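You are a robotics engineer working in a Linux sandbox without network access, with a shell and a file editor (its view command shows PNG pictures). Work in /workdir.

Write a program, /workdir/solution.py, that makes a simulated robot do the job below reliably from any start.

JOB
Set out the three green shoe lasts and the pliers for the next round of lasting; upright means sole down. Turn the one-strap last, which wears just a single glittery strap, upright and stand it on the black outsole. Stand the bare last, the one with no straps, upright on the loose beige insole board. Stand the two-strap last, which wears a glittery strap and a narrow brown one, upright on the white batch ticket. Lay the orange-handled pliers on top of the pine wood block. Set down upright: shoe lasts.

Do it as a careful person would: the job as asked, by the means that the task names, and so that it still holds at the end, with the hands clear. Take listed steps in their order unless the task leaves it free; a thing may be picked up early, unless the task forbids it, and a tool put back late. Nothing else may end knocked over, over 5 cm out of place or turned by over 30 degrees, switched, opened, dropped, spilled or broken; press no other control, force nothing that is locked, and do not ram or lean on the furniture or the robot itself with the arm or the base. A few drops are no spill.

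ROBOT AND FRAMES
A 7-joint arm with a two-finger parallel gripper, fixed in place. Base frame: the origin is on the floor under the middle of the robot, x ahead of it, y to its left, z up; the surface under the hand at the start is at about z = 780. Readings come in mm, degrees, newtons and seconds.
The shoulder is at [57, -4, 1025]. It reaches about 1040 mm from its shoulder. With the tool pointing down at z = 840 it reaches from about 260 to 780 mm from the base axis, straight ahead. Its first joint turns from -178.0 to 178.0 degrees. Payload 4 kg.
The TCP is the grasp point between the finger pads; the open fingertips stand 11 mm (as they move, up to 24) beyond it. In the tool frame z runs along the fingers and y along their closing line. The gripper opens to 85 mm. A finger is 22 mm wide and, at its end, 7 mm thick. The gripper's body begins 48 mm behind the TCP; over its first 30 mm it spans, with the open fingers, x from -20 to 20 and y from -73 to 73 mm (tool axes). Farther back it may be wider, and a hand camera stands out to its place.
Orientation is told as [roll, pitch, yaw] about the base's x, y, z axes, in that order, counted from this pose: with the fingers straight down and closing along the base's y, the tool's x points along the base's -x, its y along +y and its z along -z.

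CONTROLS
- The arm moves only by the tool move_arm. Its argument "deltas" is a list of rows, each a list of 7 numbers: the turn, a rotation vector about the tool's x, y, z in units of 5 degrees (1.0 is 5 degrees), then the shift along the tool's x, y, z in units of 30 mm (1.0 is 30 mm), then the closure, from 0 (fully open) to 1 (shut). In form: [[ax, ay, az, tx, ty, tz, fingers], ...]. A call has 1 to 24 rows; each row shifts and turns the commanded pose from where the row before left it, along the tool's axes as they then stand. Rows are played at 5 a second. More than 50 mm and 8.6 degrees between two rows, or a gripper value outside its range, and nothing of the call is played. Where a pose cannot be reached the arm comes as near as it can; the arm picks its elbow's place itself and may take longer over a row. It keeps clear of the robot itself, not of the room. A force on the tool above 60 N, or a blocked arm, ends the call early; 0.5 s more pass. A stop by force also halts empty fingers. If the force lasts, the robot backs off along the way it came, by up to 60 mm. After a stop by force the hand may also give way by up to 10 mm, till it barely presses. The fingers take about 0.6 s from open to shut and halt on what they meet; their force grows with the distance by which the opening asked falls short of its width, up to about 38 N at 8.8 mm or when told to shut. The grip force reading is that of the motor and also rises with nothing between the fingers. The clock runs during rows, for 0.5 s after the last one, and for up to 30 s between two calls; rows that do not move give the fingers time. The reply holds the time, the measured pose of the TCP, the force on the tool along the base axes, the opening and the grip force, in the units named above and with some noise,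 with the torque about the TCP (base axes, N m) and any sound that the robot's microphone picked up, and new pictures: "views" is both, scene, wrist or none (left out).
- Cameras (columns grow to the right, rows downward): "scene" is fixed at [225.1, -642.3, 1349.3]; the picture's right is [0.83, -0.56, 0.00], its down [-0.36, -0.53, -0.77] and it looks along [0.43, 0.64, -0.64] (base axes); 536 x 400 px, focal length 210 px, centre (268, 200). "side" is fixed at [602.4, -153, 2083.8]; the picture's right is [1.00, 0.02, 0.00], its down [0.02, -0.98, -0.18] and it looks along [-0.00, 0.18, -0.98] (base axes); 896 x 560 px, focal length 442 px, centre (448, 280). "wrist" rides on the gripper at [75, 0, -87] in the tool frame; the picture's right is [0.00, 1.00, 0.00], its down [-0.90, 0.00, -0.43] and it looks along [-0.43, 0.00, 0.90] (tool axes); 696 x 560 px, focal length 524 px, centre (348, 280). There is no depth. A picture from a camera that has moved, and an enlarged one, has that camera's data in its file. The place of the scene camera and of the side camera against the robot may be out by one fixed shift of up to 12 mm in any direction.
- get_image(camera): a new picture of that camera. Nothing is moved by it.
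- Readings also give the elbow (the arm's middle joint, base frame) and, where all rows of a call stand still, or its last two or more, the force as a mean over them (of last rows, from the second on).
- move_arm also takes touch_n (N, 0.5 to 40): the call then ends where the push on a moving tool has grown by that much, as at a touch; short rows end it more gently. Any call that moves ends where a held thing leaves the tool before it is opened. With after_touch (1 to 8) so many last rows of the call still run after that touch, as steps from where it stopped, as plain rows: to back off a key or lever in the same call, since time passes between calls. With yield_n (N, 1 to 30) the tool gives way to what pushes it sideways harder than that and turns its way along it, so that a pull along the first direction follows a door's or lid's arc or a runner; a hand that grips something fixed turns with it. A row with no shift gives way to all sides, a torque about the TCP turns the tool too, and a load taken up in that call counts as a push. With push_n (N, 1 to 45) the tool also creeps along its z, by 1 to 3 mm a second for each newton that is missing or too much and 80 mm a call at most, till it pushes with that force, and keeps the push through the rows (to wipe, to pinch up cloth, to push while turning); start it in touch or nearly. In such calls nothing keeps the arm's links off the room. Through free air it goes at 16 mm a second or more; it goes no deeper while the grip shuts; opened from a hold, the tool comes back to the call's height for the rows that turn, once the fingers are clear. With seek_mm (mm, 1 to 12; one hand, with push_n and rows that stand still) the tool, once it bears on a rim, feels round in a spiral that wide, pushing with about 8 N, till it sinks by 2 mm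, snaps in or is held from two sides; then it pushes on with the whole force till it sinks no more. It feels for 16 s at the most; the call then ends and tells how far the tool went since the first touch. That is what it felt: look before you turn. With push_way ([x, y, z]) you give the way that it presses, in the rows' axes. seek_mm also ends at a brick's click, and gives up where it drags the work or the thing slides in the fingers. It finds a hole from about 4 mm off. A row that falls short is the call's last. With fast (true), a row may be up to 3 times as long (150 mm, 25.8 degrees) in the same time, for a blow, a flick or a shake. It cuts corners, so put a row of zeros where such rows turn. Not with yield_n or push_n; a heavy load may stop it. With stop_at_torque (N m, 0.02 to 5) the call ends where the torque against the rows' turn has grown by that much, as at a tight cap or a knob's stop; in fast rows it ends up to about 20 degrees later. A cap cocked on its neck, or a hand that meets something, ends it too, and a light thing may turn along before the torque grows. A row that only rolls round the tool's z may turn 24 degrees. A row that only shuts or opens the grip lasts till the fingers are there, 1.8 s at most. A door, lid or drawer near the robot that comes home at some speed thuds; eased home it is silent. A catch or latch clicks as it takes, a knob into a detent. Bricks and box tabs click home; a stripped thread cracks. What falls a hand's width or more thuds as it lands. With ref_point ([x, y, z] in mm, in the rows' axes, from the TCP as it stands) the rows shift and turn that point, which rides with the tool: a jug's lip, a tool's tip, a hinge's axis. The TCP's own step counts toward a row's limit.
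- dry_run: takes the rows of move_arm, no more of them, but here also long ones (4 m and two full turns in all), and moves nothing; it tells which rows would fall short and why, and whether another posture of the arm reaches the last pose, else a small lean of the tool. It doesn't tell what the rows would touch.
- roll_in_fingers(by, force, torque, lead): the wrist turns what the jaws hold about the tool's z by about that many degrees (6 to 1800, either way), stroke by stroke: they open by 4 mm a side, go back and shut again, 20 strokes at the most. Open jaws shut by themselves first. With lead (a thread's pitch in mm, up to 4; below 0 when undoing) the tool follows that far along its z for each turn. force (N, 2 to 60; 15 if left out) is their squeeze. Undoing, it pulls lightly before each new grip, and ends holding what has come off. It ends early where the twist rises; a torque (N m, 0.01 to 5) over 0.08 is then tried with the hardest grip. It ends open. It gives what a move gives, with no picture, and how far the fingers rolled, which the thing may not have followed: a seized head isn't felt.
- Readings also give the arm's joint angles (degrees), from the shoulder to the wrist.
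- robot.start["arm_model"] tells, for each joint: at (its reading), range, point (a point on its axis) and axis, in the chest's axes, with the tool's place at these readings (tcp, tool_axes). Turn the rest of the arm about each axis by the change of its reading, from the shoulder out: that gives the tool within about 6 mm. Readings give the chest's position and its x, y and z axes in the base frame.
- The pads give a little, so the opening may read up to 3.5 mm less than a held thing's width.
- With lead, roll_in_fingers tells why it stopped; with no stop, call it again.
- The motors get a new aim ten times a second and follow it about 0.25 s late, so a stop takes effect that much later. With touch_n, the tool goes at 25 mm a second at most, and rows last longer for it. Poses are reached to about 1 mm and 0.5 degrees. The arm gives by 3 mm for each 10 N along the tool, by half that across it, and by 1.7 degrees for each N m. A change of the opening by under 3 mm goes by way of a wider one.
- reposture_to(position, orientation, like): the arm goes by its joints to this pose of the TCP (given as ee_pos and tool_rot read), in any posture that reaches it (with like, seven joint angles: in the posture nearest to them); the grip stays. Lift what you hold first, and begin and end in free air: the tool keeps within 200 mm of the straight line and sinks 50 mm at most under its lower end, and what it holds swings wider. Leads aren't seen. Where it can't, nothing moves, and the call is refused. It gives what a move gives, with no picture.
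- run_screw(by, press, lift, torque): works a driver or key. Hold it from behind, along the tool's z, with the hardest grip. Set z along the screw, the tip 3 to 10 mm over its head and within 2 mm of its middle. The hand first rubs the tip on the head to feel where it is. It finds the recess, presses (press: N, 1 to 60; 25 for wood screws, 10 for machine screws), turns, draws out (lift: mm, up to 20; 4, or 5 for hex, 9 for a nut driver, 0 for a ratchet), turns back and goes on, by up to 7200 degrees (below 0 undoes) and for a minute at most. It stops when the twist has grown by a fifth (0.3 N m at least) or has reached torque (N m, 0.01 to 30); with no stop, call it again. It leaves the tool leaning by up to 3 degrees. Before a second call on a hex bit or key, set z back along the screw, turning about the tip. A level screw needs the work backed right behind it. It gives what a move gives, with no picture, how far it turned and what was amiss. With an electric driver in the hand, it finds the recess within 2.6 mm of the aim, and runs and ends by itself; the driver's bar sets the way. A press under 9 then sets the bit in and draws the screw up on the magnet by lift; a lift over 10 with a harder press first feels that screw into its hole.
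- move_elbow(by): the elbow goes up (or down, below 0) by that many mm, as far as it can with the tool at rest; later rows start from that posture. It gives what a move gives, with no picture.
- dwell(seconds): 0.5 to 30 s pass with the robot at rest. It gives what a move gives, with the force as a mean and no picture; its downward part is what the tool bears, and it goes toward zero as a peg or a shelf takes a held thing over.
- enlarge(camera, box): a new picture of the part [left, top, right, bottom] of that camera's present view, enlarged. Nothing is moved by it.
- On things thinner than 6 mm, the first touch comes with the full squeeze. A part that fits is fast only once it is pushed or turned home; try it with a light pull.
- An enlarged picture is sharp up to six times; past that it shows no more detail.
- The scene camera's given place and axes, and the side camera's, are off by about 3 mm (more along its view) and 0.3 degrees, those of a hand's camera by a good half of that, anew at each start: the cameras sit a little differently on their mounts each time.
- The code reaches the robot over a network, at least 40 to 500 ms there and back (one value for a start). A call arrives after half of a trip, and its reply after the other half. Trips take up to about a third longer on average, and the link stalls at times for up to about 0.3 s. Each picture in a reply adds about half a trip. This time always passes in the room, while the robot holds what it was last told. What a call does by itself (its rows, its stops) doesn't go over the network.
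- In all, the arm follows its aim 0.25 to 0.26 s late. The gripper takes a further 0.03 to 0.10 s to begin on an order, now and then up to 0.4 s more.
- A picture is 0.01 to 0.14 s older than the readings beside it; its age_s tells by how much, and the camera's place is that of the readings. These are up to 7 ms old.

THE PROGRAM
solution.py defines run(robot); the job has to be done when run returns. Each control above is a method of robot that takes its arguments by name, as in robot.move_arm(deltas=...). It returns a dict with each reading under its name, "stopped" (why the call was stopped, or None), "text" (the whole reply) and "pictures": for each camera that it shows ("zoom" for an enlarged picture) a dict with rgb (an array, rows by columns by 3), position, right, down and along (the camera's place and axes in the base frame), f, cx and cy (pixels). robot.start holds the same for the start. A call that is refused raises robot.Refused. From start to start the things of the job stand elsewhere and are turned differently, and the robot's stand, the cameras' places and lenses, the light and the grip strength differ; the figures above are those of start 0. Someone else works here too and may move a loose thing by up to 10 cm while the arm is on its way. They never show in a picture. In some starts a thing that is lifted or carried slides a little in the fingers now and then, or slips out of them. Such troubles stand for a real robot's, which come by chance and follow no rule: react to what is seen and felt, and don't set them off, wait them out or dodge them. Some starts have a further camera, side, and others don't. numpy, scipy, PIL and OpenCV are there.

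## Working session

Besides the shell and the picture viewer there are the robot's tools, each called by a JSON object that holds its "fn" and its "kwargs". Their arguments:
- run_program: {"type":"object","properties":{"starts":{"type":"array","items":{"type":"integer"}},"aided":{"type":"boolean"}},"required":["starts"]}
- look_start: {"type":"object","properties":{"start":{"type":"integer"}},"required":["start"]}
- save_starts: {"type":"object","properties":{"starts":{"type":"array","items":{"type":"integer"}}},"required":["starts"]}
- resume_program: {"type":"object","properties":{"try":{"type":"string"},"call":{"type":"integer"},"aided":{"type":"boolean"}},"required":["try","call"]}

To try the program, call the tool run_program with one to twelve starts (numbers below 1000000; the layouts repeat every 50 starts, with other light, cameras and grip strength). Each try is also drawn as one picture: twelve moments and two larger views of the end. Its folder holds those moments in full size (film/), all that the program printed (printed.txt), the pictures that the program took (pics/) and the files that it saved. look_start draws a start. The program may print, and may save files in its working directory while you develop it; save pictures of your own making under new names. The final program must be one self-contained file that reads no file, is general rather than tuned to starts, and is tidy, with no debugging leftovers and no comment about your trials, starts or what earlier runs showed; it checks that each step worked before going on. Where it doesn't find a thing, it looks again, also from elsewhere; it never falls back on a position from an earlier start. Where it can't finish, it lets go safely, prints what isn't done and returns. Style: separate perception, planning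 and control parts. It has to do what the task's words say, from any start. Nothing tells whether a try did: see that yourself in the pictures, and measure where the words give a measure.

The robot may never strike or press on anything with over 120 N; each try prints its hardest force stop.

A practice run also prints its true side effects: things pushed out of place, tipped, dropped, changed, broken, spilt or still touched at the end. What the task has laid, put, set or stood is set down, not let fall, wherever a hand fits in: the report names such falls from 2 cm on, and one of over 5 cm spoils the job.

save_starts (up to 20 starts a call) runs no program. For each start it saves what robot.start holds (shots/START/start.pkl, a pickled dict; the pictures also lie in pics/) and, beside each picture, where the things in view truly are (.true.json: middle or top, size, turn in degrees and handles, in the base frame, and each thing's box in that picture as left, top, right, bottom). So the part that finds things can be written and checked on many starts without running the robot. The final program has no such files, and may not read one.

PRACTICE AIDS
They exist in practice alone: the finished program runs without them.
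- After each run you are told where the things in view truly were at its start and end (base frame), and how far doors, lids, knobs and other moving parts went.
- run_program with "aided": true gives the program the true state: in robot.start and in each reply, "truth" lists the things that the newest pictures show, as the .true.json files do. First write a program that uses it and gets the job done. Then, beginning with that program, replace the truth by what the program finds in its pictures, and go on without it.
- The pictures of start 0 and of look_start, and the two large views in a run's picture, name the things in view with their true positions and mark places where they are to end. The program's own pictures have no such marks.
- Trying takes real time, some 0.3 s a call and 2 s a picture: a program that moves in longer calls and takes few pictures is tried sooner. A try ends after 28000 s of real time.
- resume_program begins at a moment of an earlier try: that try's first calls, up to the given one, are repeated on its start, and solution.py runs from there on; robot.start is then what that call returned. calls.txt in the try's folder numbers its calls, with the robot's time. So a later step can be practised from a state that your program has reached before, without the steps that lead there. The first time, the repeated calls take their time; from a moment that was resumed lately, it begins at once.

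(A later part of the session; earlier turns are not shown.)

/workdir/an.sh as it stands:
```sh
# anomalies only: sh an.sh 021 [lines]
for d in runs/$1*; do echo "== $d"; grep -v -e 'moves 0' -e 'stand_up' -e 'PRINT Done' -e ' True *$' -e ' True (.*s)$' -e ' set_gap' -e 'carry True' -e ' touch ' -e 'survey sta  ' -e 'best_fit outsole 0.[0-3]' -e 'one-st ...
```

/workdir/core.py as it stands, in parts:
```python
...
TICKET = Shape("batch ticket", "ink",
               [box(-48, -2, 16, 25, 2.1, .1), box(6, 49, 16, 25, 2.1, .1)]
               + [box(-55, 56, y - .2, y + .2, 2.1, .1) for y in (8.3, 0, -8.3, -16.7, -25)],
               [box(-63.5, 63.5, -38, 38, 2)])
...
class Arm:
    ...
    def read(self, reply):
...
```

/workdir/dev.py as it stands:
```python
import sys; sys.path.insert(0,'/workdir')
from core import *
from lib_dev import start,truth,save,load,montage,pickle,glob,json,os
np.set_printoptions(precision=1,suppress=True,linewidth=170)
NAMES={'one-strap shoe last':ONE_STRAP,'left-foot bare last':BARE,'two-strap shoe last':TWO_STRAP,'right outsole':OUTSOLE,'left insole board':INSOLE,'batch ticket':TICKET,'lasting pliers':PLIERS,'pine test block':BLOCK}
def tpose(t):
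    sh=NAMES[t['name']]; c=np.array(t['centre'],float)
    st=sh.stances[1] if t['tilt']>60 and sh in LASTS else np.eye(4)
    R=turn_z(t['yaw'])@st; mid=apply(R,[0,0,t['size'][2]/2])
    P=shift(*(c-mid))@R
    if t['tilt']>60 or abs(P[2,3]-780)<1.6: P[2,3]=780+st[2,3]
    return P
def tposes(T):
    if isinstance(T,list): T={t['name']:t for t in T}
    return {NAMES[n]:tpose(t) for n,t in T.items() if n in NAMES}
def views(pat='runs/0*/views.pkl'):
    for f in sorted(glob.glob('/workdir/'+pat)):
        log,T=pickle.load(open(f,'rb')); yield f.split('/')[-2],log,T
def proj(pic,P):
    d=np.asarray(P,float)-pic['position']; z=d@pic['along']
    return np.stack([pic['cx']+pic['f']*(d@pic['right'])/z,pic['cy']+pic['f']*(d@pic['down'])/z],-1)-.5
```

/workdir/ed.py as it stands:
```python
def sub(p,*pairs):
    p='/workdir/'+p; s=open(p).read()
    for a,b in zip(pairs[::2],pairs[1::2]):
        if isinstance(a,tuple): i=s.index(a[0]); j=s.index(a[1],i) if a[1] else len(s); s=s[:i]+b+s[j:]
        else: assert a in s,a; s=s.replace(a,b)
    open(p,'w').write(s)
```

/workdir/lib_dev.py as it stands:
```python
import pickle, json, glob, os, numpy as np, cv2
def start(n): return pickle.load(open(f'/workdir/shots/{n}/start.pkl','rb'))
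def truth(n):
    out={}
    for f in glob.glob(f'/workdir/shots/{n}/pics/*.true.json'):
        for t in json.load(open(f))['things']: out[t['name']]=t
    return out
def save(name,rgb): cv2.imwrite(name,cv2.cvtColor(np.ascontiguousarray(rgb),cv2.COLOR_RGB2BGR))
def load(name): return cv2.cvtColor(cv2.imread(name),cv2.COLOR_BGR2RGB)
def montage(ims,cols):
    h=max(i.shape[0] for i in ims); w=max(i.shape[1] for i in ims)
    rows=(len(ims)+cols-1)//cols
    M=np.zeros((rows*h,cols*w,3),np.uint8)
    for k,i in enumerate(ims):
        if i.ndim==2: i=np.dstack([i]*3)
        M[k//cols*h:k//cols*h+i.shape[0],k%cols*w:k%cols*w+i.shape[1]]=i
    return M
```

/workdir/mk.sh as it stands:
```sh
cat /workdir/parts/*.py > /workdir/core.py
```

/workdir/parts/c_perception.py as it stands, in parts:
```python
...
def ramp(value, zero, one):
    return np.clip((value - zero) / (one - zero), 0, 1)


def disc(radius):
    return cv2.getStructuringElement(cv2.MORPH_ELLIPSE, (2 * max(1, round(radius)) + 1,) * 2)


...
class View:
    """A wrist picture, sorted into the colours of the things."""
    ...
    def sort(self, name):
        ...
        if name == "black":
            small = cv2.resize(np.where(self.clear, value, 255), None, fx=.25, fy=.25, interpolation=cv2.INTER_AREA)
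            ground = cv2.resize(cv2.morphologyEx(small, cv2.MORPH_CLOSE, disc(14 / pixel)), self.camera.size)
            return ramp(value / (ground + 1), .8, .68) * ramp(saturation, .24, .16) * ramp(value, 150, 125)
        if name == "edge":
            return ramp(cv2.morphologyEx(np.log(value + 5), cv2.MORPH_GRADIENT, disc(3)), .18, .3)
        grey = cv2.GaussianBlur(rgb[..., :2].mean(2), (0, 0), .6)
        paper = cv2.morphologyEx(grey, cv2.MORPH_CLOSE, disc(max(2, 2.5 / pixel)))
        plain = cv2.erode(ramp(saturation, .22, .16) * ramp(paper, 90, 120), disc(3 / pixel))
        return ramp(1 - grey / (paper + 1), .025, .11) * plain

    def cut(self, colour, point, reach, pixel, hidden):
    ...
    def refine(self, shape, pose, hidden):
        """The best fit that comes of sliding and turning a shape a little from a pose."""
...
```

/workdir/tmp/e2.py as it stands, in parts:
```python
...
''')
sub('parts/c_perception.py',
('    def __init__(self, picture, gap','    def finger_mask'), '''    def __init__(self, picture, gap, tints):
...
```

View /workdir/tmp/m.png

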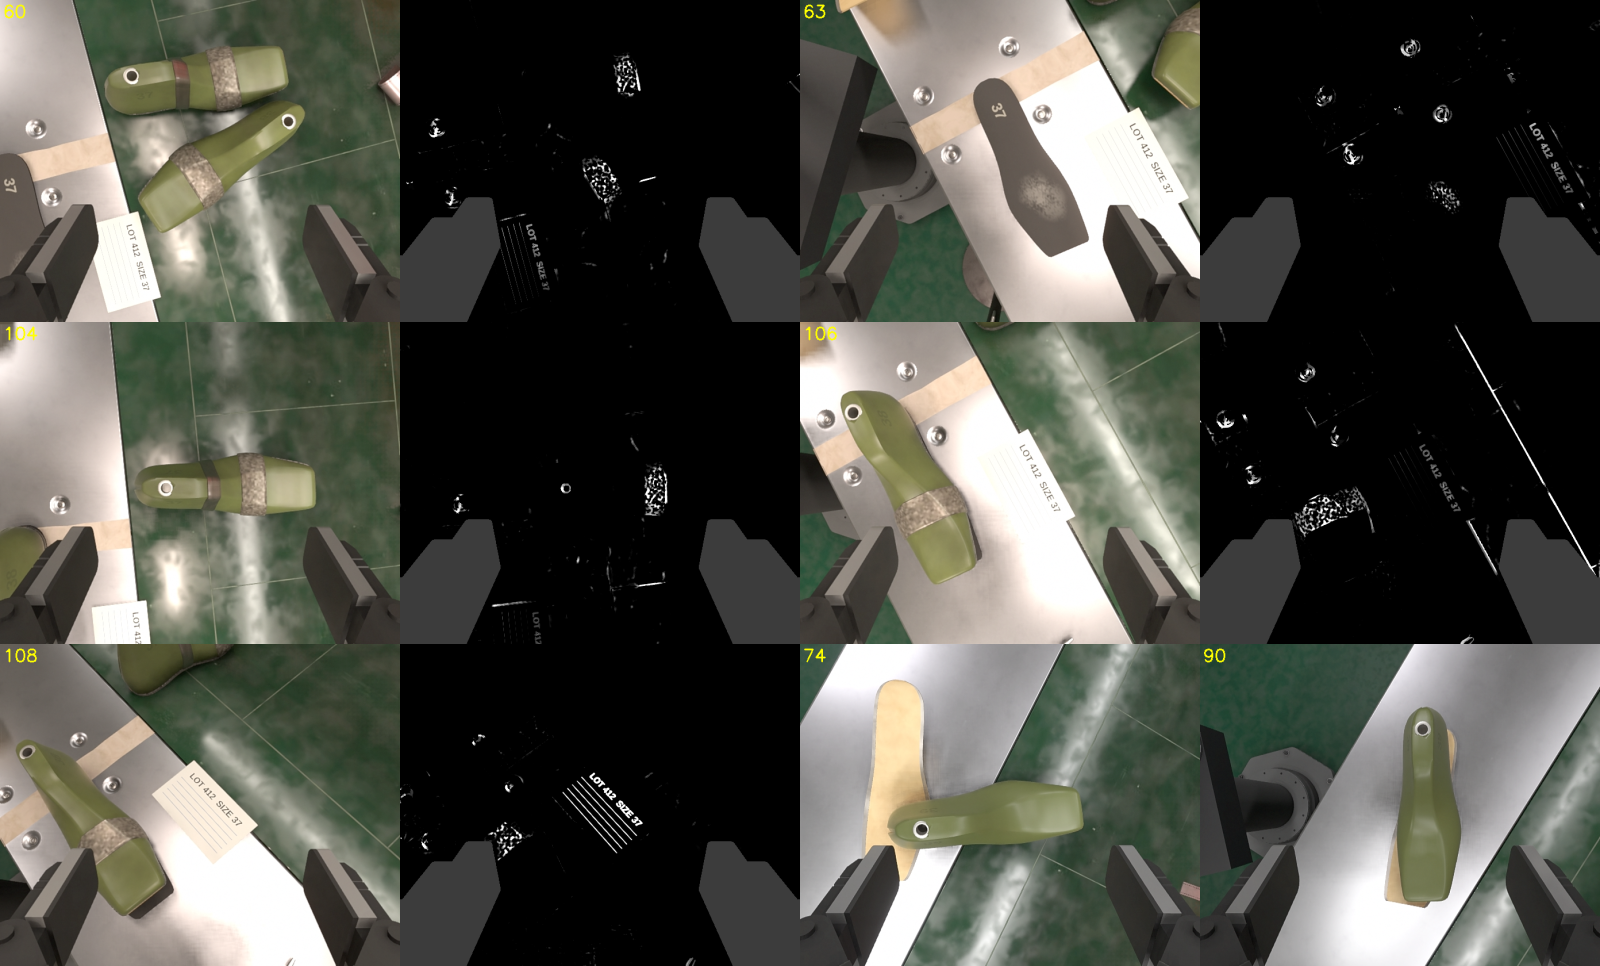

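```bash
cd /workdir && cat > tmp/e.py <<'E'
from ed import sub
sub('parts/c_perception.py',
'''        plain = cv2.erode(ramp(saturation, .22, .16) * ramp(paper, 90, 120), disc(3 / pixel))
''','''        white = ramp(cv2.GaussianBlur(self.rgb.min(2), (0, 0), 1), 205, 225)  # overexposed, it has lost the colour cast
        plain = cv2.erode(np.maximum(white, ramp(saturation, .22, .16)) * ramp(paper, 90, 120), disc(3 / pixel))
''')
E
./py tmp/e.py; cat > tmp/k.py <<'E'
from dev import *
V=pickle.load(open('runs/038_start110/pictures.pkl','rb')); g=[]; [View(v[1]['wrist'],v[3],g) for v in V[:8]]
T=tposes(truth(10))
for want in (60,63,106,108):
    n,pics,tr,gap=min(V,key=lambda v:abs(v[0]-want)); v=View(pics['wrist'],gap,g)
    print(n,v.refine(TICKET,T[TICKET],{})[2:])
E
./py tmp/k.py; cat tmp/sv.py
```

```text
60 (np.float32(0.30033004), np.float32(0.9795549))
63 (np.float32(0.30955556), np.float32(0.98172706))
106 (np.float32(0.22705995), np.float32(0.9994851))
108 (np.float32(0.63500446), np.float32(0.9994373))
from dev import *
import time
from multiprocessing import Pool
cv2.setNumThreads(1)
def one(f):
    V=pickle.load(open(f,'rb'))[:7]; g=[]; T={}
    W=[View(v[1]['wrist'],v[3],g) for v in V]
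    for v in V: T.update(tposes(v[2]))
    out=f.split('/')[1][9:]+': '; t0=time.process_time()
    for tg,known in ((BLOCK,LASTS),(INSOLE,LASTS),(OUTSOLE,LASTS+[BLOCK,INSOLE,PLIERS]),(TICKET,LASTS+[BLOCK,INSOLE,PLIERS,OUTSOLE])):
        L=Lookout(None,None); L.things={s:T[s] for s in known if s in T}
        fits=[x for w in W for x in w.search(tg,L.covering(tg))]
        ok=lambda x:difference(x.pose,T[tg])[0]<12 and (tg is BLOCK or difference(x.pose,T[tg])[1]<8)
        out+='%s %.2f/%.2f  '%(tg.name[:3],max([quality(x) for x in fits if ok(x)],default=0),max([quality(x) for x in fits if difference(x.pose,T[tg])[0]>50],default=0))
    return out+'%ds'%(time.process_time()-t0)
with Pool(2) as p:
    for r in p.imap(one,sorted(glob.glob('runs/0[23]*/pictures.pkl'))): print(r,flush=True)
```

```bash
cd /workdir && cat > tmp/e.py <<'E'
from ed import sub
sub('parts/c_perception.py',
'''        return ramp(1 - grey / (paper + 1), .025, .11) * plain
''','''        return ramp((1 - grey / (paper + 1)) * (1 + 2 * cv2.dilate(white, disc(2 / pixel))), .025, .11) * plain
''')
E
./py tmp/e.py; ./py tmp/k.py; sed -e 's/for tg,known in ((BLOCK,LASTS),(INSOLE,LASTS),(OUTSOLE,LASTS+\[BLOCK,INSOLE,PLIERS\]),(TICKET,LASTS+\[BLOCK,INSOLE,PLIERS,OUTSOLE\])):/for tg,known in ((TICKET,LASTS+[BLOCK,INSOLE,PLIERS,OUTSOLE]),):/' -e "s/return out+'%ds'%(time.process_time()-t0)/return out.replace('bat ','').strip()/" -e "s/print(r,flush=True)/print(r,end='; ',flush=True)/" -e 's/0\[23\]\*/03[3-8]*/' tmp/sv.py > tmp/sv2.py; timeout 560 ./py tmp/sv2.py
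```

```text
60 (np.float32(0.603093), np.float32(0.9783007))
63 (np.float32(0.6336475), np.float32(0.98145324))
106 (np.float32(0.49700332), np.float32(0.9995003))
108 (np.float32(0.5775707), np.float32(0.9994376))
26: 0.61/0.29; 28: 0.59/0.24; 57: 0.55/0.00; 68: 0.68/0.00; 71: 0.54/0.28; 1025: 0.57/0.28; 1029: 0.69/0.28; 1025: 0.56/0.21; 1027: 0.56/0.33; 2001: 0.58/0.23; 2005: 0.62/0.20; 3002: 0.59/0.28; 4003: 0.60/0.27; 4013: 0.70/0.00; 66: 0.58/0.31; 70: 0.63/0.00; 108: 0.61/0.25; 110: 0.61/0.29; 113: 0.64/0.00; 119: 0.63/0.26; 121: 0.64/0.26; 124: 0.57/0.32; 
```

```bash
cd /workdir && sh mk.sh && cat solution.py
```

```text
import sys; sys.path.insert(0,'/workdir')
from wrap import run
```

{"fn": "run_program", "kwargs": {"starts": [108,66,157,168,170,173,178], "aided": true}}

```text
start 108: the program ran to its end; ended at 506 s after 145 calls; force stops 0; side effects: none; picture: runs/043_start108/film.png
truly, at the start (base frame, mm): one-strap shoe last middle [766.0, 424.0, 812.0], turned -116.0 degrees; right outsole middle [444.0, 117.0, 782.0], turned -45.0 degrees; left-foot bare last middle [319.0, 751.0, 830.0], turned 126.0 degrees; left insole board middle [138.0, 558.0, 804.0], turned -10.0 degrees; two-strap shoe last middle [579.0, 573.0, 832.0], turned 41.0 degrees; batch ticket middle [549.0, 224.0, 781.0], turned -38.0 degrees; lasting pliers middle [729.0, 69.0, 787.0], turned -45.0 degrees; pine test block middle [1020.0, 162.0, 797.0], turned 5.0 degrees
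truly, at the end (base frame, mm): one-strap shoe last middle [446.0, 118.0, 836.0], turned -45.0 degrees; right outsole middle [444.0, 117.0, 782.0], turned -45.0 degrees; left-foot bare last middle [134.0, 560.0, 834.0], turned -11.0 degrees; left insole board middle [138.0, 558.0, 804.0], turned -10.0 degrees; two-strap shoe last middle [542.0, 235.0, 833.0], turned 142.0 degrees; batch ticket middle [546.0, 224.0, 781.0], turned -38.0 degrees; lasting pliers middle [979.0, 158.0, 822.0], turned -174.0 degrees; pine test block middle [1020.0, 162.0, 797.0], turned 5.0 degrees; pliers handle middle [984.0, 145.0, 821.0], turned to 0.0 degrees (shut 0.0, open 32.0); air stapler middle [894.0, -176.0, 801.0], turned 144.0 degrees; safety foot middle [983.0, -117.0, 796.0], slid to -0.0 (shut 0.0, open 5.0)
truly, parts that move: pliers handle turns from 0 (shut) to 32 (open) degrees: 1.5 at the start, -0 to 1.5 on the way, 0 at the end; safety foot slides from 0 (shut) to 5 (open) mm: -0 at the start, -0 to -0 on the way, -0 at the end; magazine cover slides from 0 (shut) to 105 (open) mm: 0 at the start, 0 to 0 on the way, 0 at the end; staple carton flap turns from 0 (shut) to 88 (open) degrees: 86 at the start, 86 to 86 on the way, 86 at the end
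Done: the three lasts and the pliers are set out.

start 66: the program ran to its end; ended at 536 s after 162 calls; force stops 0; side effects: none; picture: runs/043_start66/film.png
truly, at the start (base frame, mm): one-strap shoe last middle [842.0, 107.0, 812.0], turned -161.0 degrees; right outsole middle [459.0, 148.0, 782.0], turned -10.0 degrees; left-foot bare last middle [532.0, 411.0, 830.0], turned -89.0 degrees; left insole board middle [703.0, 676.0, 804.0], turned 35.0 degrees; two-strap shoe last middle [743.0, 276.0, 832.0], turned -3.0 degrees; batch ticket middle [517.0, 34.0, 781.0], turned 6.0 degrees; lasting pliers middle [432.0, -112.0, 787.0], turned -123.0 degrees; pine test block middle [869.0, -224.0, 797.0], turned 17.0 degrees; pliers handle middle [446.0, -117.0, 786.0], turned to 1.5 degrees (shut 0.0, open 32.0)
truly, at the end (base frame, mm): one-strap shoe last middle [465.0, 147.0, 836.0], turned -11.0 degrees; right outsole middle [459.0, 148.0, 782.0], turned -10.0 degrees; left-foot bare last middle [704.0, 674.0, 834.0], turned 34.0 degrees; left insole board middle [704.0, 677.0, 804.0], turned 35.0 degrees; two-strap shoe last middle [529.0, 33.0, 833.0], turned -8.0 degrees; batch ticket middle [529.0, 33.0, 781.0], turned 6.0 degrees; lasting pliers middle [860.0, -227.0, 822.0], turned -163.0 degrees; pine test block middle [869.0, -224.0, 797.0], turned 17.0 degrees; pliers handle middle [867.0, -238.0, 821.0], turned to 0.0 degrees (shut 0.0, open 32.0); safety foot middle [612.0, -428.0, 796.0], slid to -0.0 (shut 0.0, open 5.0); air stapler middle [507.0, -406.0, 801.0], turned 99.0 degrees; stapler trigger middle [536.0, -407.0, 800.0], turned to -0.0 degrees (shut 0.0, open 24.0); medium heel band middle [1030.0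, -87.0, 804.0]
truly, parts that move: pliers handle turns from 0 (shut) to 32 (open) degrees: 1.5 at the start, -0 to 1.5 on the way, 0 at the end; magazine cover slides from 0 (shut) to 105 (open) mm: 0 at the start, 0 to 0 on the way, 0 at the end; stapler trigger turns from 0 (shut) to 24 (open) degrees: -0 at the start, -0 to -0 on the way, -0 at the end; staple carton flap turns from 0 (shut) to 88 (open) degrees: 86 at the start, 86 to 86 on the way, 86 at the end; safety foot slides from 0 (shut) to 5 (open) mm: -0 at the start, -0 to -0 on the way, -0 at the end; stand pin turns from 0 (shut) to 360 (open) degrees: 0 at the start, 0 to 0 on the way, 0 at the end; stand wing screw turns from 0 (shut) to 180 (open) degrees: 0 at the start, 0 to 0 on the way, 0 at the end
Done: the three lasts and the pliers are set out.

start 157: the program ran to its end; ended at 434 s after 144 calls; force stops 0; side effects: none; picture: runs/043_start157/film.png
truly, at the start (base frame, mm): one-strap shoe last middle [731.0, 389.0, 812.0], turned -116.0 degrees; right outsole middle [400.0, 143.0, 782.0], turned 173.0 degrees; left-foot bare last middle [531.0, 761.0, 830.0], turned 30.0 degrees; left insole board middle [85.0, 581.0, 804.0], turned -147.0 degrees; two-strap shoe last middle [615.0, 560.0, 832.0], turned 63.0 degrees; batch ticket middle [584.0, 173.0, 781.0], turned -45.0 degrees; lasting pliers middle [651.0, -57.0, 787.0], turned -63.0 degrees; pine test block middle [829.0, 169.0, 797.0], turned -121.0 degrees
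truly, at the end (base frame, mm): one-strap shoe last middle [400.0, 143.0, 836.0], turned 174.0 degrees; right outsole middle [400.0, 143.0, 782.0], turned 173.0 degrees; left-foot bare last middle [82.0, 583.0, 835.0], turned -148.0 degrees; left insole board middle [84.0, 580.0, 804.0], turned -147.0 degrees; two-strap shoe last middle [578.0, 183.0, 833.0], turned 135.0 degrees; batch ticket middle [583.0, 174.0, 781.0], turned -45.0 degrees; lasting pliers middle [824.0, 163.0, 822.0], turned -121.0 degrees; pine test block middle [829.0, 169.0, 797.0], turned -121.0 degrees; pliers handle middle [837.0, 159.0, 821.0], turned to -0.0 degrees (shut 0.0, open 32.0); air stapler middle [858.0, -211.0, 801.0], turned 144.0 degrees
truly, parts that move: pliers handle turns from 0 (shut) to 32 (open) degrees: 1.5 at the start, -0 to 1.5 on the way, -0 at the end; stapler trigger turns from 0 (shut) to 24 (open) degrees: -0 at the start, -0 to -0 on the way, -0 at the end; safety foot slides from 0 (shut) to 5 (open) mm: -0 at the start, -0 to -0 on the way, -0 at the end; magazine cover slides from 0 (shut) to 105 (open) mm: 0 at the start, 0 to 0 on the way, 0 at the end; staple carton flap turns from 0 (shut) to 88 (open) degrees: 86 at the start, 86 to 86 on the way, 86 at the end
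Done: the three lasts and the pliers are set out.

start 168: the program ran to its end; ended at 421 s after 137 calls; force stops 0; side effects: none; picture: runs/043_start168/film.png
truly, at the start (base frame, mm): one-strap shoe last middle [671.0, -519.0, 812.0], turned 154.0 degrees; right outsole middle [502.0, -206.0, 782.0], turned -56.0 degrees; left-foot bare last middle [914.0, -208.0, 830.0], turned -63.0 degrees; left insole board middle [899.0, 218.0, 804.0], turned -13.0 degrees; two-strap shoe last middle [754.0, -334.0, 832.0], turned -61.0 degrees; batch ticket middle [422.0, -364.0, 781.0], turned 143.0 degrees; lasting pliers middle [215.0, -442.0, 787.0], turned 172.0 degrees; pine test block middle [480.0, -752.0, 797.0], turned -168.0 degrees
truly, at the end (base frame, mm): one-strap shoe last middle [503.0, -206.0, 836.0], turned -55.0 degrees; right outsole middle [502.0, -206.0, 782.0], turned -56.0 degrees; left-foot bare last middle [901.0, 220.0, 834.0], turned -13.0 degrees; left insole board middle [902.0, 219.0, 804.0], turned -13.0 degrees; two-strap shoe last middle [431.0, -369.0, 833.0], turned -38.0 degrees; batch ticket middle [424.0, -364.0, 781.0], turned 143.0 degrees; lasting pliers middle [474.0, -745.0, 822.0], turned 147.0 degrees; pine test block middle [480.0, -752.0, 797.0], turned -168.0 degrees; pliers handle middle [470.0, -758.0, 821.0], turned to -0.0 degrees (shut 0.0, open 32.0); air stapler middle [71.0, -646.0, 801.0], turned 54.0 degrees; safety foot middle [131.0, -736.0, 796.0], slid to -0.0 (shut 0.0, open 5.0); stapler trigger middle [91.0, -667.0, 800.0], turned to -0.0 degrees (shut 0.0, open 24.0); medium heel band middle [667.0, -790.0, 804.0]
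truly, parts that move: pliers handle turns from 0 (shut) to 32 (open) degrees: 1.5 at the start, -0 to 1.5 on the way, -0 at the end; power switch turns from 0 (shut) to 90 (open) degrees: 90 at the start, 90 to 90 on the way, 90 at the end; stapler trigger turns from 0 (shut) to 24 (open) degrees: -0 at the start, -0 to -0 on the way, -0 at the end; magazine cover slides from 0 (shut) to 105 (open) mm: 0 at the start, 0 to 0 on the way, 0 at the end; safety foot slides from 0 (shut) to 5 (open) mm: -0 at the start, -0 to -0 on the way, -0 at the end; staple carton flap turns from 0 (shut) to 88 (open) degrees: 86 at the start, 86 to 86 on the way, 86 at the end
Done: the three lasts and the pliers are set out.

start 170: the program ran to its end; ended at 424 s after 150 calls; force stops 0; side effects: none; picture: runs/043_start170/film.png
truly, at the start (base frame, mm): one-strap shoe last middle [660.0, 530.0, 812.0], turned -116.0 degrees; right outsole middle [290.0, 270.0, 782.0], turned -51.0 degrees; left-foot bare last middle [376.0, 780.0, 830.0], turned 17.0 degrees; left insole board middle [52.0, 677.0, 804.0], turned -100.0 degrees; two-strap shoe last middle [471.0, 580.0, 832.0], turned 42.0 degrees; batch ticket middle [351.0, 407.0, 781.0], turned -89.0 degrees; lasting pliers middle [544.0, 72.0, 787.0], turned -107.0 degrees; pine test block middle [841.0, 219.0, 797.0], turned -27.0 degrees
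truly, at the end (base frame, mm): one-strap shoe last middle [291.0, 267.0, 836.0], turned -51.0 degrees; right outsole middle [290.0, 270.0, 782.0], turned -51.0 degrees; left-foot bare last middle [55.0, 679.0, 834.0], turned -98.0 degrees; left insole board middle [52.0, 677.0, 804.0], turned -100.0 degrees; two-strap shoe last middle [351.0, 417.0, 833.0], turned 92.0 degrees; batch ticket middle [350.0, 419.0, 781.0], turned -89.0 degrees; lasting pliers middle [832.0, 221.0, 822.0], turned 168.0 degrees; pine test block middle [841.0, 219.0, 797.0], turned -27.0 degrees; pliers handle middle [833.0, 208.0, 821.0], turned to -0.0 degrees (shut 0.0, open 32.0); air stapler middle [787.0, -70.0, 801.0], turned 144.0 degrees; stapler trigger middle [809.0, -50.0, 800.0], turned to -0.0 degrees (shut 0.0, open 24.0); safety foot middle [877.0, -11.0, 796.0], slid to -0.0 (shut 0.0, open 5.0); magazine cover middle [829.0, -128.0, 799.0], slid to 0.0 (shut 0.0, open 105.0); air coupler middle [722.0, -167.0, 800.0], turned 144.0 degrees
truly, parts that move: pliers handle turns from 0 (shut) to 32 (open) degrees: 1.5 at the start, -0 to 1.5 on the way, -0 at the end; stapler trigger turns from 0 (shut) to 24 (open) degrees: -0 at the start, -0 to -0 on the way, -0 at the end; safety foot slides from 0 (shut) to 5 (open) mm: -0 at the start, -0 to -0 on the way, -0 at the end; magazine cover slides from 0 (shut) to 105 (open) mm: 0 at the start, 0 to 0 on the way, 0 at the end; stand pin turns from 0 (shut) to 360 (open) degrees: 0 at the start, 0 to 0 on the way, 0 at the end
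Done: the three lasts and the pliers are set out.

start 173: the program ran to its end; ended at 433 s after 136 calls; force stops 0; side effects: none; picture: runs/043_start173/film.png
truly, at the start (base frame, mm): one-strap shoe last middle [842.0, 7.0, 812.0], turned -161.0 degrees; right outsole middle [411.0, 30.0, 782.0], turned 104.0 degrees; left-foot bare last middle [456.0, 319.0, 830.0], turned -136.0 degrees; left insole board middle [751.0, 526.0, 804.0], turned 23.0 degrees; two-strap shoe last middle [767.0, 212.0, 832.0], turned 10.0 degrees; batch ticket middle [567.0, -35.0, 781.0], turned -113.0 degrees; lasting pliers middle [443.0, -219.0, 787.0], turned -42.0 degrees; pine test block middle [766.0, -406.0, 797.0], turned 130.0 degrees
truly, at the end (base frame, mm): one-strap shoe last middle [411.0, 34.0, 836.0], turned 104.0 degrees; right outsole middle [411.0, 30.0, 782.0], turned 104.0 degrees; left-foot bare last middle [751.0, 525.0, 834.0], turned 23.0 degrees; left insole board middle [751.0, 526.0, 804.0], turned 23.0 degrees; two-strap shoe last middle [567.0, -37.0, 833.0], turned -113.0 degrees; batch ticket middle [567.0, -35.0, 781.0], turned -113.0 degrees; lasting pliers middle [760.0, -395.0, 822.0], turned 129.0 degrees; pine test block middle [766.0, -406.0, 797.0], turned 130.0 degrees; pliers handle middle [753.0, -405.0, 821.0], turned to 0.0 degrees (shut 0.0, open 32.0); air stapler middle [507.0, -506.0, 801.0], turned 99.0 degrees; safety foot middle [612.0, -528.0, 796.0], slid to -0.0 (shut 0.0, open 5.0); stapler trigger middle [536.0, -507.0, 800.0], turned to -0.0 degrees (shut 0.0, open 24.0); magazine cover middle [495.0, -577.0, 799.0], slid to 0.0 (shut 0.0, open 105.0); air coupler middle [392.0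, -529.0, 800.0], turned 99.0 degrees; staple carton middle [505.0, -619.0, 791.0], turned -147.0 degrees
truly, parts that move: pliers handle turns from 0 (shut) to 32 (open) degrees: 1.5 at the start, -0 to 1.5 on the way, 0 at the end; magazine cover slides from 0 (shut) to 105 (open) mm: 0 at the start, 0 to 0 on the way, 0 at the end; safety foot slides from 0 (shut) to 5 (open) mm: -0 at the start, -0 to -0 on the way, -0 at the end; staple carton flap turns from 0 (shut) to 88 (open) degrees: 86 at the start, 86 to 86 on the way, 86 at the end; stand pin turns from 0 (shut) to 360 (open) degrees: 0 at the start, 0 to 0 on the way, 0 at the end; stand wing screw turns from 0 (shut) to 180 (open) degrees: 0 at the start, 0 to 0 on the way, 0 at the end; stapler trigger turns from 0 (shut) to 24 (open) degrees: -0 at the start, -0 to -0 on the way, -0 at the end
Done: the three lasts and the pliers are set out.

start 178: the program ran to its end; ended at 470 s after 142 calls; force stops 0; side effects: none; picture: runs/043_start178/film.png
truly, at the start (base frame, mm): one-strap shoe last middle [660.0, 530.0, 812.0], turned -116.0 degrees; right outsole middle [309.0, 243.0, 782.0], turned -43.0 degrees; left-foot bare last middle [243.0, 825.0, 830.0], turned 108.0 degrees; left insole board middle [48.0, 604.0, 804.0], turned -95.0 degrees; two-strap shoe last middle [214.0, 466.0, 832.0], turned -152.0 degrees; batch ticket middle [395.0, 400.0, 781.0], turned 96.0 degrees; lasting pliers middle [528.0, 68.0, 787.0], turned -135.0 degrees; pine test block middle [804.0, 360.0, 797.0], turned -8.0 degrees
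truly, at the end (base frame, mm): one-strap shoe last middle [309.0, 241.0, 836.0], turned -43.0 degrees; right outsole middle [309.0, 243.0, 782.0], turned -43.0 degrees; left-foot bare last middle [48.0, 606.0, 834.0], turned -96.0 degrees; left insole board middle [48.0, 604.0, 804.0], turned -95.0 degrees; two-strap shoe last middle [397.0, 414.0, 833.0], turned 96.0 degrees; batch ticket middle [395.0, 400.0, 781.0], turned 96.0 degrees; lasting pliers middle [795.0, 361.0, 822.0], turned -172.0 degrees; pine test block middle [804.0, 360.0, 797.0], turned -8.0 degrees; pliers handle middle [800.0, 348.0, 821.0], turned to 0.0 degrees (shut 0.0, open 32.0); air stapler middle [787.0, -70.0, 801.0], turned 144.0 degrees
truly, parts that move: pliers handle turns from 0 (shut) to 32 (open) degrees: 1.5 at the start, -0 to 1.5 on the way, 0 at the end; stapler trigger turns from 0 (shut) to 24 (open) degrees: -0 at the start, -0 to -0 on the way, -0 at the end; safety foot slides from 0 (shut) to 5 (open) mm: -0 at the start, -0 to -0 on the way, -0 at the end; magazine cover slides from 0 (shut) to 105 (open) mm: 0 at the start, 0 to 0 on the way, 0 at the end; staple carton flap turns from 0 (shut) to 88 (open) degrees: 86 at the start, 86 to 86 on the way, 86 at the end; stand pin turns from 0 (shut) to 360 (open) degrees: 0 at the start, 0 to 0 on the way, 0 at the end
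Done: the three lasts and the pliers are set out.
```

```bash
cd /workdir && sh an.sh 043 14; grep -h 'set_gap' runs/043*/log.txt | awk '{printf "%s ",$5}'
```

```text
== runs/043_start108
131 450   stop: the held thing left the tool [987, 159, 847] [0, -0, 1] 0.0
136 463 best_fit pliers 0.59 seen 0.65 [980 160 815] y-175 t0 d9 (6s)
136 463 set_out pliers moves 2 (49s)
145 506 END one [1 2 4] y0 t0; bar [-4  1  4] y-1 t0; two [-10   6   0] y180 t0; pli [-41   0  35] y-179 t0;
== runs/043_start157
 21  61 survey sta ; ins err [ 3.9 -4.2 -0. ] 0; out err [ 5.5 -1.6  0. ] 0 (60s)
 95 298 set_out bare last moves 2 (12s)
144 434 END one [0 0 4] y1 t0; bar [ 0 -4  5] y-1 t0; two [-10   3   0] y180 t0; pli [ 8 -1 35] y0 t0;
== runs/043_start168
 78 259   TRUE left insole board [899, 218, 804] -13.0 -> [902, 219, 804] -13.0 0
131 403   drift 7 0.2
136 417 locate pliers [473 -744 815] y143 t0 err [0.6 0.2 0. ] 4 
137 421 END one [1 1 4] y1 t0; bar [-1  1  4] y0 t0; two [-9  0  0] y179 t0; pli [ 4 -8 35] y-45 t0;
== runs/043_start170
102 295 set_out bare last moves 2 (11s)
115 329   TRUE batch ticket [351, 407, 781] -89.0 -> [350, 418, 782] -89.0 1
150 423 END one [ 3 -1  4] y0 t0; bar [-2  3  4] y2 t0; two [2 1 0] y-179 t0; pli [-9 -2 35] y-165 t0;
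== runs/043_start173
103 331 best_fit two 0.89 seen 1.00 [567 -34 780] y-113 t0 d11 
136 432 END one [ 4 -1  4] y0 t0; bar [ 0 -1  4] y0 t0; two [2 1 0] y0 t0; pli [12 -2 35] y-1 t0;
== runs/043_start178
 21  73 survey sta ; pin err [12.1  1.2  0. ] 179 (60s)
 92 314 set_out bare last moves 2 (12s)
115 380 best_fit pine block 0.97 seen 1.00 [805 359 780] y172 t0 d10 
142 470 END one [ 1 -1  4] y0 t0; bar [-2  0  4] y-1 t0; two [14 -3  0] y0 t0; pli [-9  0 35] y-164 t0;
== runs/043_start66
 67 241 approach bare last l12 s0 T False
112 385 set_out bare last moves 3 (35s)
126 431   TRUE batch ticket [517, 34, 781] 6.0 -> [528, 32, 781] 6.0 0
162 535 END one [6 0 4] y-1 t0; bar [-2 -2  4] y-1 t0; two [0 0 0] y-14 t0; pli [-9  0 35] y180 t0;
F21 F21 F20 F21 F20 F21 F27 F27 F26 F27 F27 F27 F31 F32 F32 F32 F32 F44 F43 F43 F44 F43 F44 F24 F24 F24 F24 F24 F41 F41 F41 F41 F41 F41 F20 F20 F19 F19 F20 F20 
```

```bash
cd /workdir && awk 'length>120{print FILENAME":"FNR": "$0}' parts/*.py; python - <<'E'
import ast,re,collections
src=open('/workdir/core.py').read(); t=ast.parse(src)
names=set()
for n in ast.walk(t):
    if isinstance(n,(ast.FunctionDef,ast.ClassDef)): names.add(n.name)
    if isinstance(n,ast.Attribute) and isinstance(n.ctx,ast.Store): names.add(n.attr)
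    if isinstance(n,ast.Name) and isinstance(n.ctx,ast.Store): names.add(n.id)
    if isinstance(n,ast.arg): names.add(n.arg)
print([n for n in names if len(re.findall(r'\b'+n+r'\b',src))<2])
for f in ast.walk(t):
    if isinstance(f,ast.FunctionDef):
        st={n.id for n in ast.walk(f) if isinstance(n,ast.Name) and isinstance(n.ctx,ast.Store)}|{a.arg for a in f.args.args}
        ld={n.id for n in ast.walk(f) if isinstance(n,ast.Name) and isinstance(n.ctx,ast.Load)}
        if st-ld-{'_','self'}: print(f.name,st-ld-{'_','self'})
st={n.attr for n in ast.walk(t) if isinstance(n,ast.Attribute) and isinstance(n.ctx,ast.Store)}
ld={n.attr for n in ast.walk(t) if isinstance(n,ast.Attribute) and isinstance(n.ctx,ast.Load)}
print(st-ld); print([f.name for f in ast.walk(t) if isinstance(f,ast.FunctionDef) and not ast.get_docstring(f)])
E
grep -n '\.goal\b\|\.cost\b\|\.end\b' core.py | cut -c1-110
```

```text
parts/c_perception.py:108:             return ramp(hue, 22, 28) * np.maximum(pale, ramp(hue, 54, 48) * ramp(saturation, .2, .27) * ramp(value, 50, 70))
parts/d_plan.py:170:               (0, -29, 35, 3), (12, -23, 30, .7), (20, -20, 26, 0), (30, -18, 22, .2), (40, -19, 20, 1), (48, -19, 22, 3)]
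parts/d_plan.py:267:                 cost += shortfall(min(room.for_thing(shape, [pose @ held for pose in way]), room.for_hand(way, gap)), 15, 2)
parts/d_plan.py:271:         asides = [(1 + way / 40, *apply(turn_z(angle), [way, 0, 0])[:2]) for way in (35, 70) for angle in range(0, 360, 45)]
parts/d_plan.py:314:                 cost += shortfall(room.for_hand([tool, tool @ shift(z=-40), tool @ shift(z=-80)], grip.open_gap, 2), 15, 2)
parts/d_plan.py:336:         picks = [(cost + station(start, grip) + 2 * sum(difference(grip.pose, other.pose)[1] < 9 for other in tried), grip)
parts/d_plan.py:347:         """A transfer to a free place from which the thing can be taken on to its goal, both at a cost below the limit."""
parts/d_plan.py:404:                          for slant, swing, pull in product((48, 38, 58), range(-72, 73, 12), range(0, 151, 30))], complete)
parts/d_plan.py:433:                          for swing, end, lean, roll in product(swings, (1, -1), (0, 15, 30, 45), (180, 135, 225, 90, 270))],
parts/e_arm.py:39:                 rows.append([*(rotvec_between(self.aim, pose) / 5), *((inverse(self.aim) @ pose)[:3, 3] / 30), self.closure])
parts/f_lookout.py:8: SURVEYS = [(510, 1340, 13, range(-66, 100, 27)), (640, 1230, 24, range(-76, 100, 22)), (480, 1230, 0, range(-70, 106, 35))]
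parts/f_lookout.py:83:         fits = [fit for fit in self.search(view, shape, spots) if np.linalg.norm(middle_of(shape, fit.pose) - point) < reach]
parts/f_lookout.py:138:         return fit.agreement > 0.8 * FAIR[shape.colour] and along < 10 and across < 6 and difference(pose, fit.pose)[1] < 5
parts/g_job.py:137:         if arrived and shape is PLIERS and len(self.tried[shape]) < 3:  # unlike a last, they leave their target in sight
['torque']
stopover {'cost'}
{'force', 'torque'}
['shift', 'spin', 'turn_x', 'turn_y', 'turn_z', 'inverse', 'apply', 'bearing', 'heading', 'tilt', 'wrap', 'on_bench', 'normals', 'slab', 'box', 'surface_points', 'last_shape', 'pliers_shape', 'box_corners', 'ramp', 'disc', 'quality', 'is_upright', 'top_of', 'middle_of', 'without', 'leaning', 'run', '__init__', '__init__', 'project', 'point_at', 'pixel_size', '__init__', 'finger_mask', 'sort', 'cut_round', '__init__', 'pose', 'elbow', 'reach', '__init__', 'for_hand', 'for_thing', '__init__', '__init__', 'read', 'line', 'set_gap', 'reposture', 'has_posture', 'picture', '__init__', 'view', 'view_from', 'close_view', '__init__', 'run', 'back_out', 'holding', 'withdraw', 'moved', 'complete', 'station', 'complete', 'complete', 'complete', 'mean']
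829:        if direct and direct.cost < POOR_PLAN:
831:        return self.stopover(shape, things, tried, direct.cost - 4 if direct else np.inf) or direct
887:            if first and first.cost < limit:
889:                if second and second.cost < limit:
1335:            self.things[shape] = plan.end
1352:                self.things[shape] = plan.end
```

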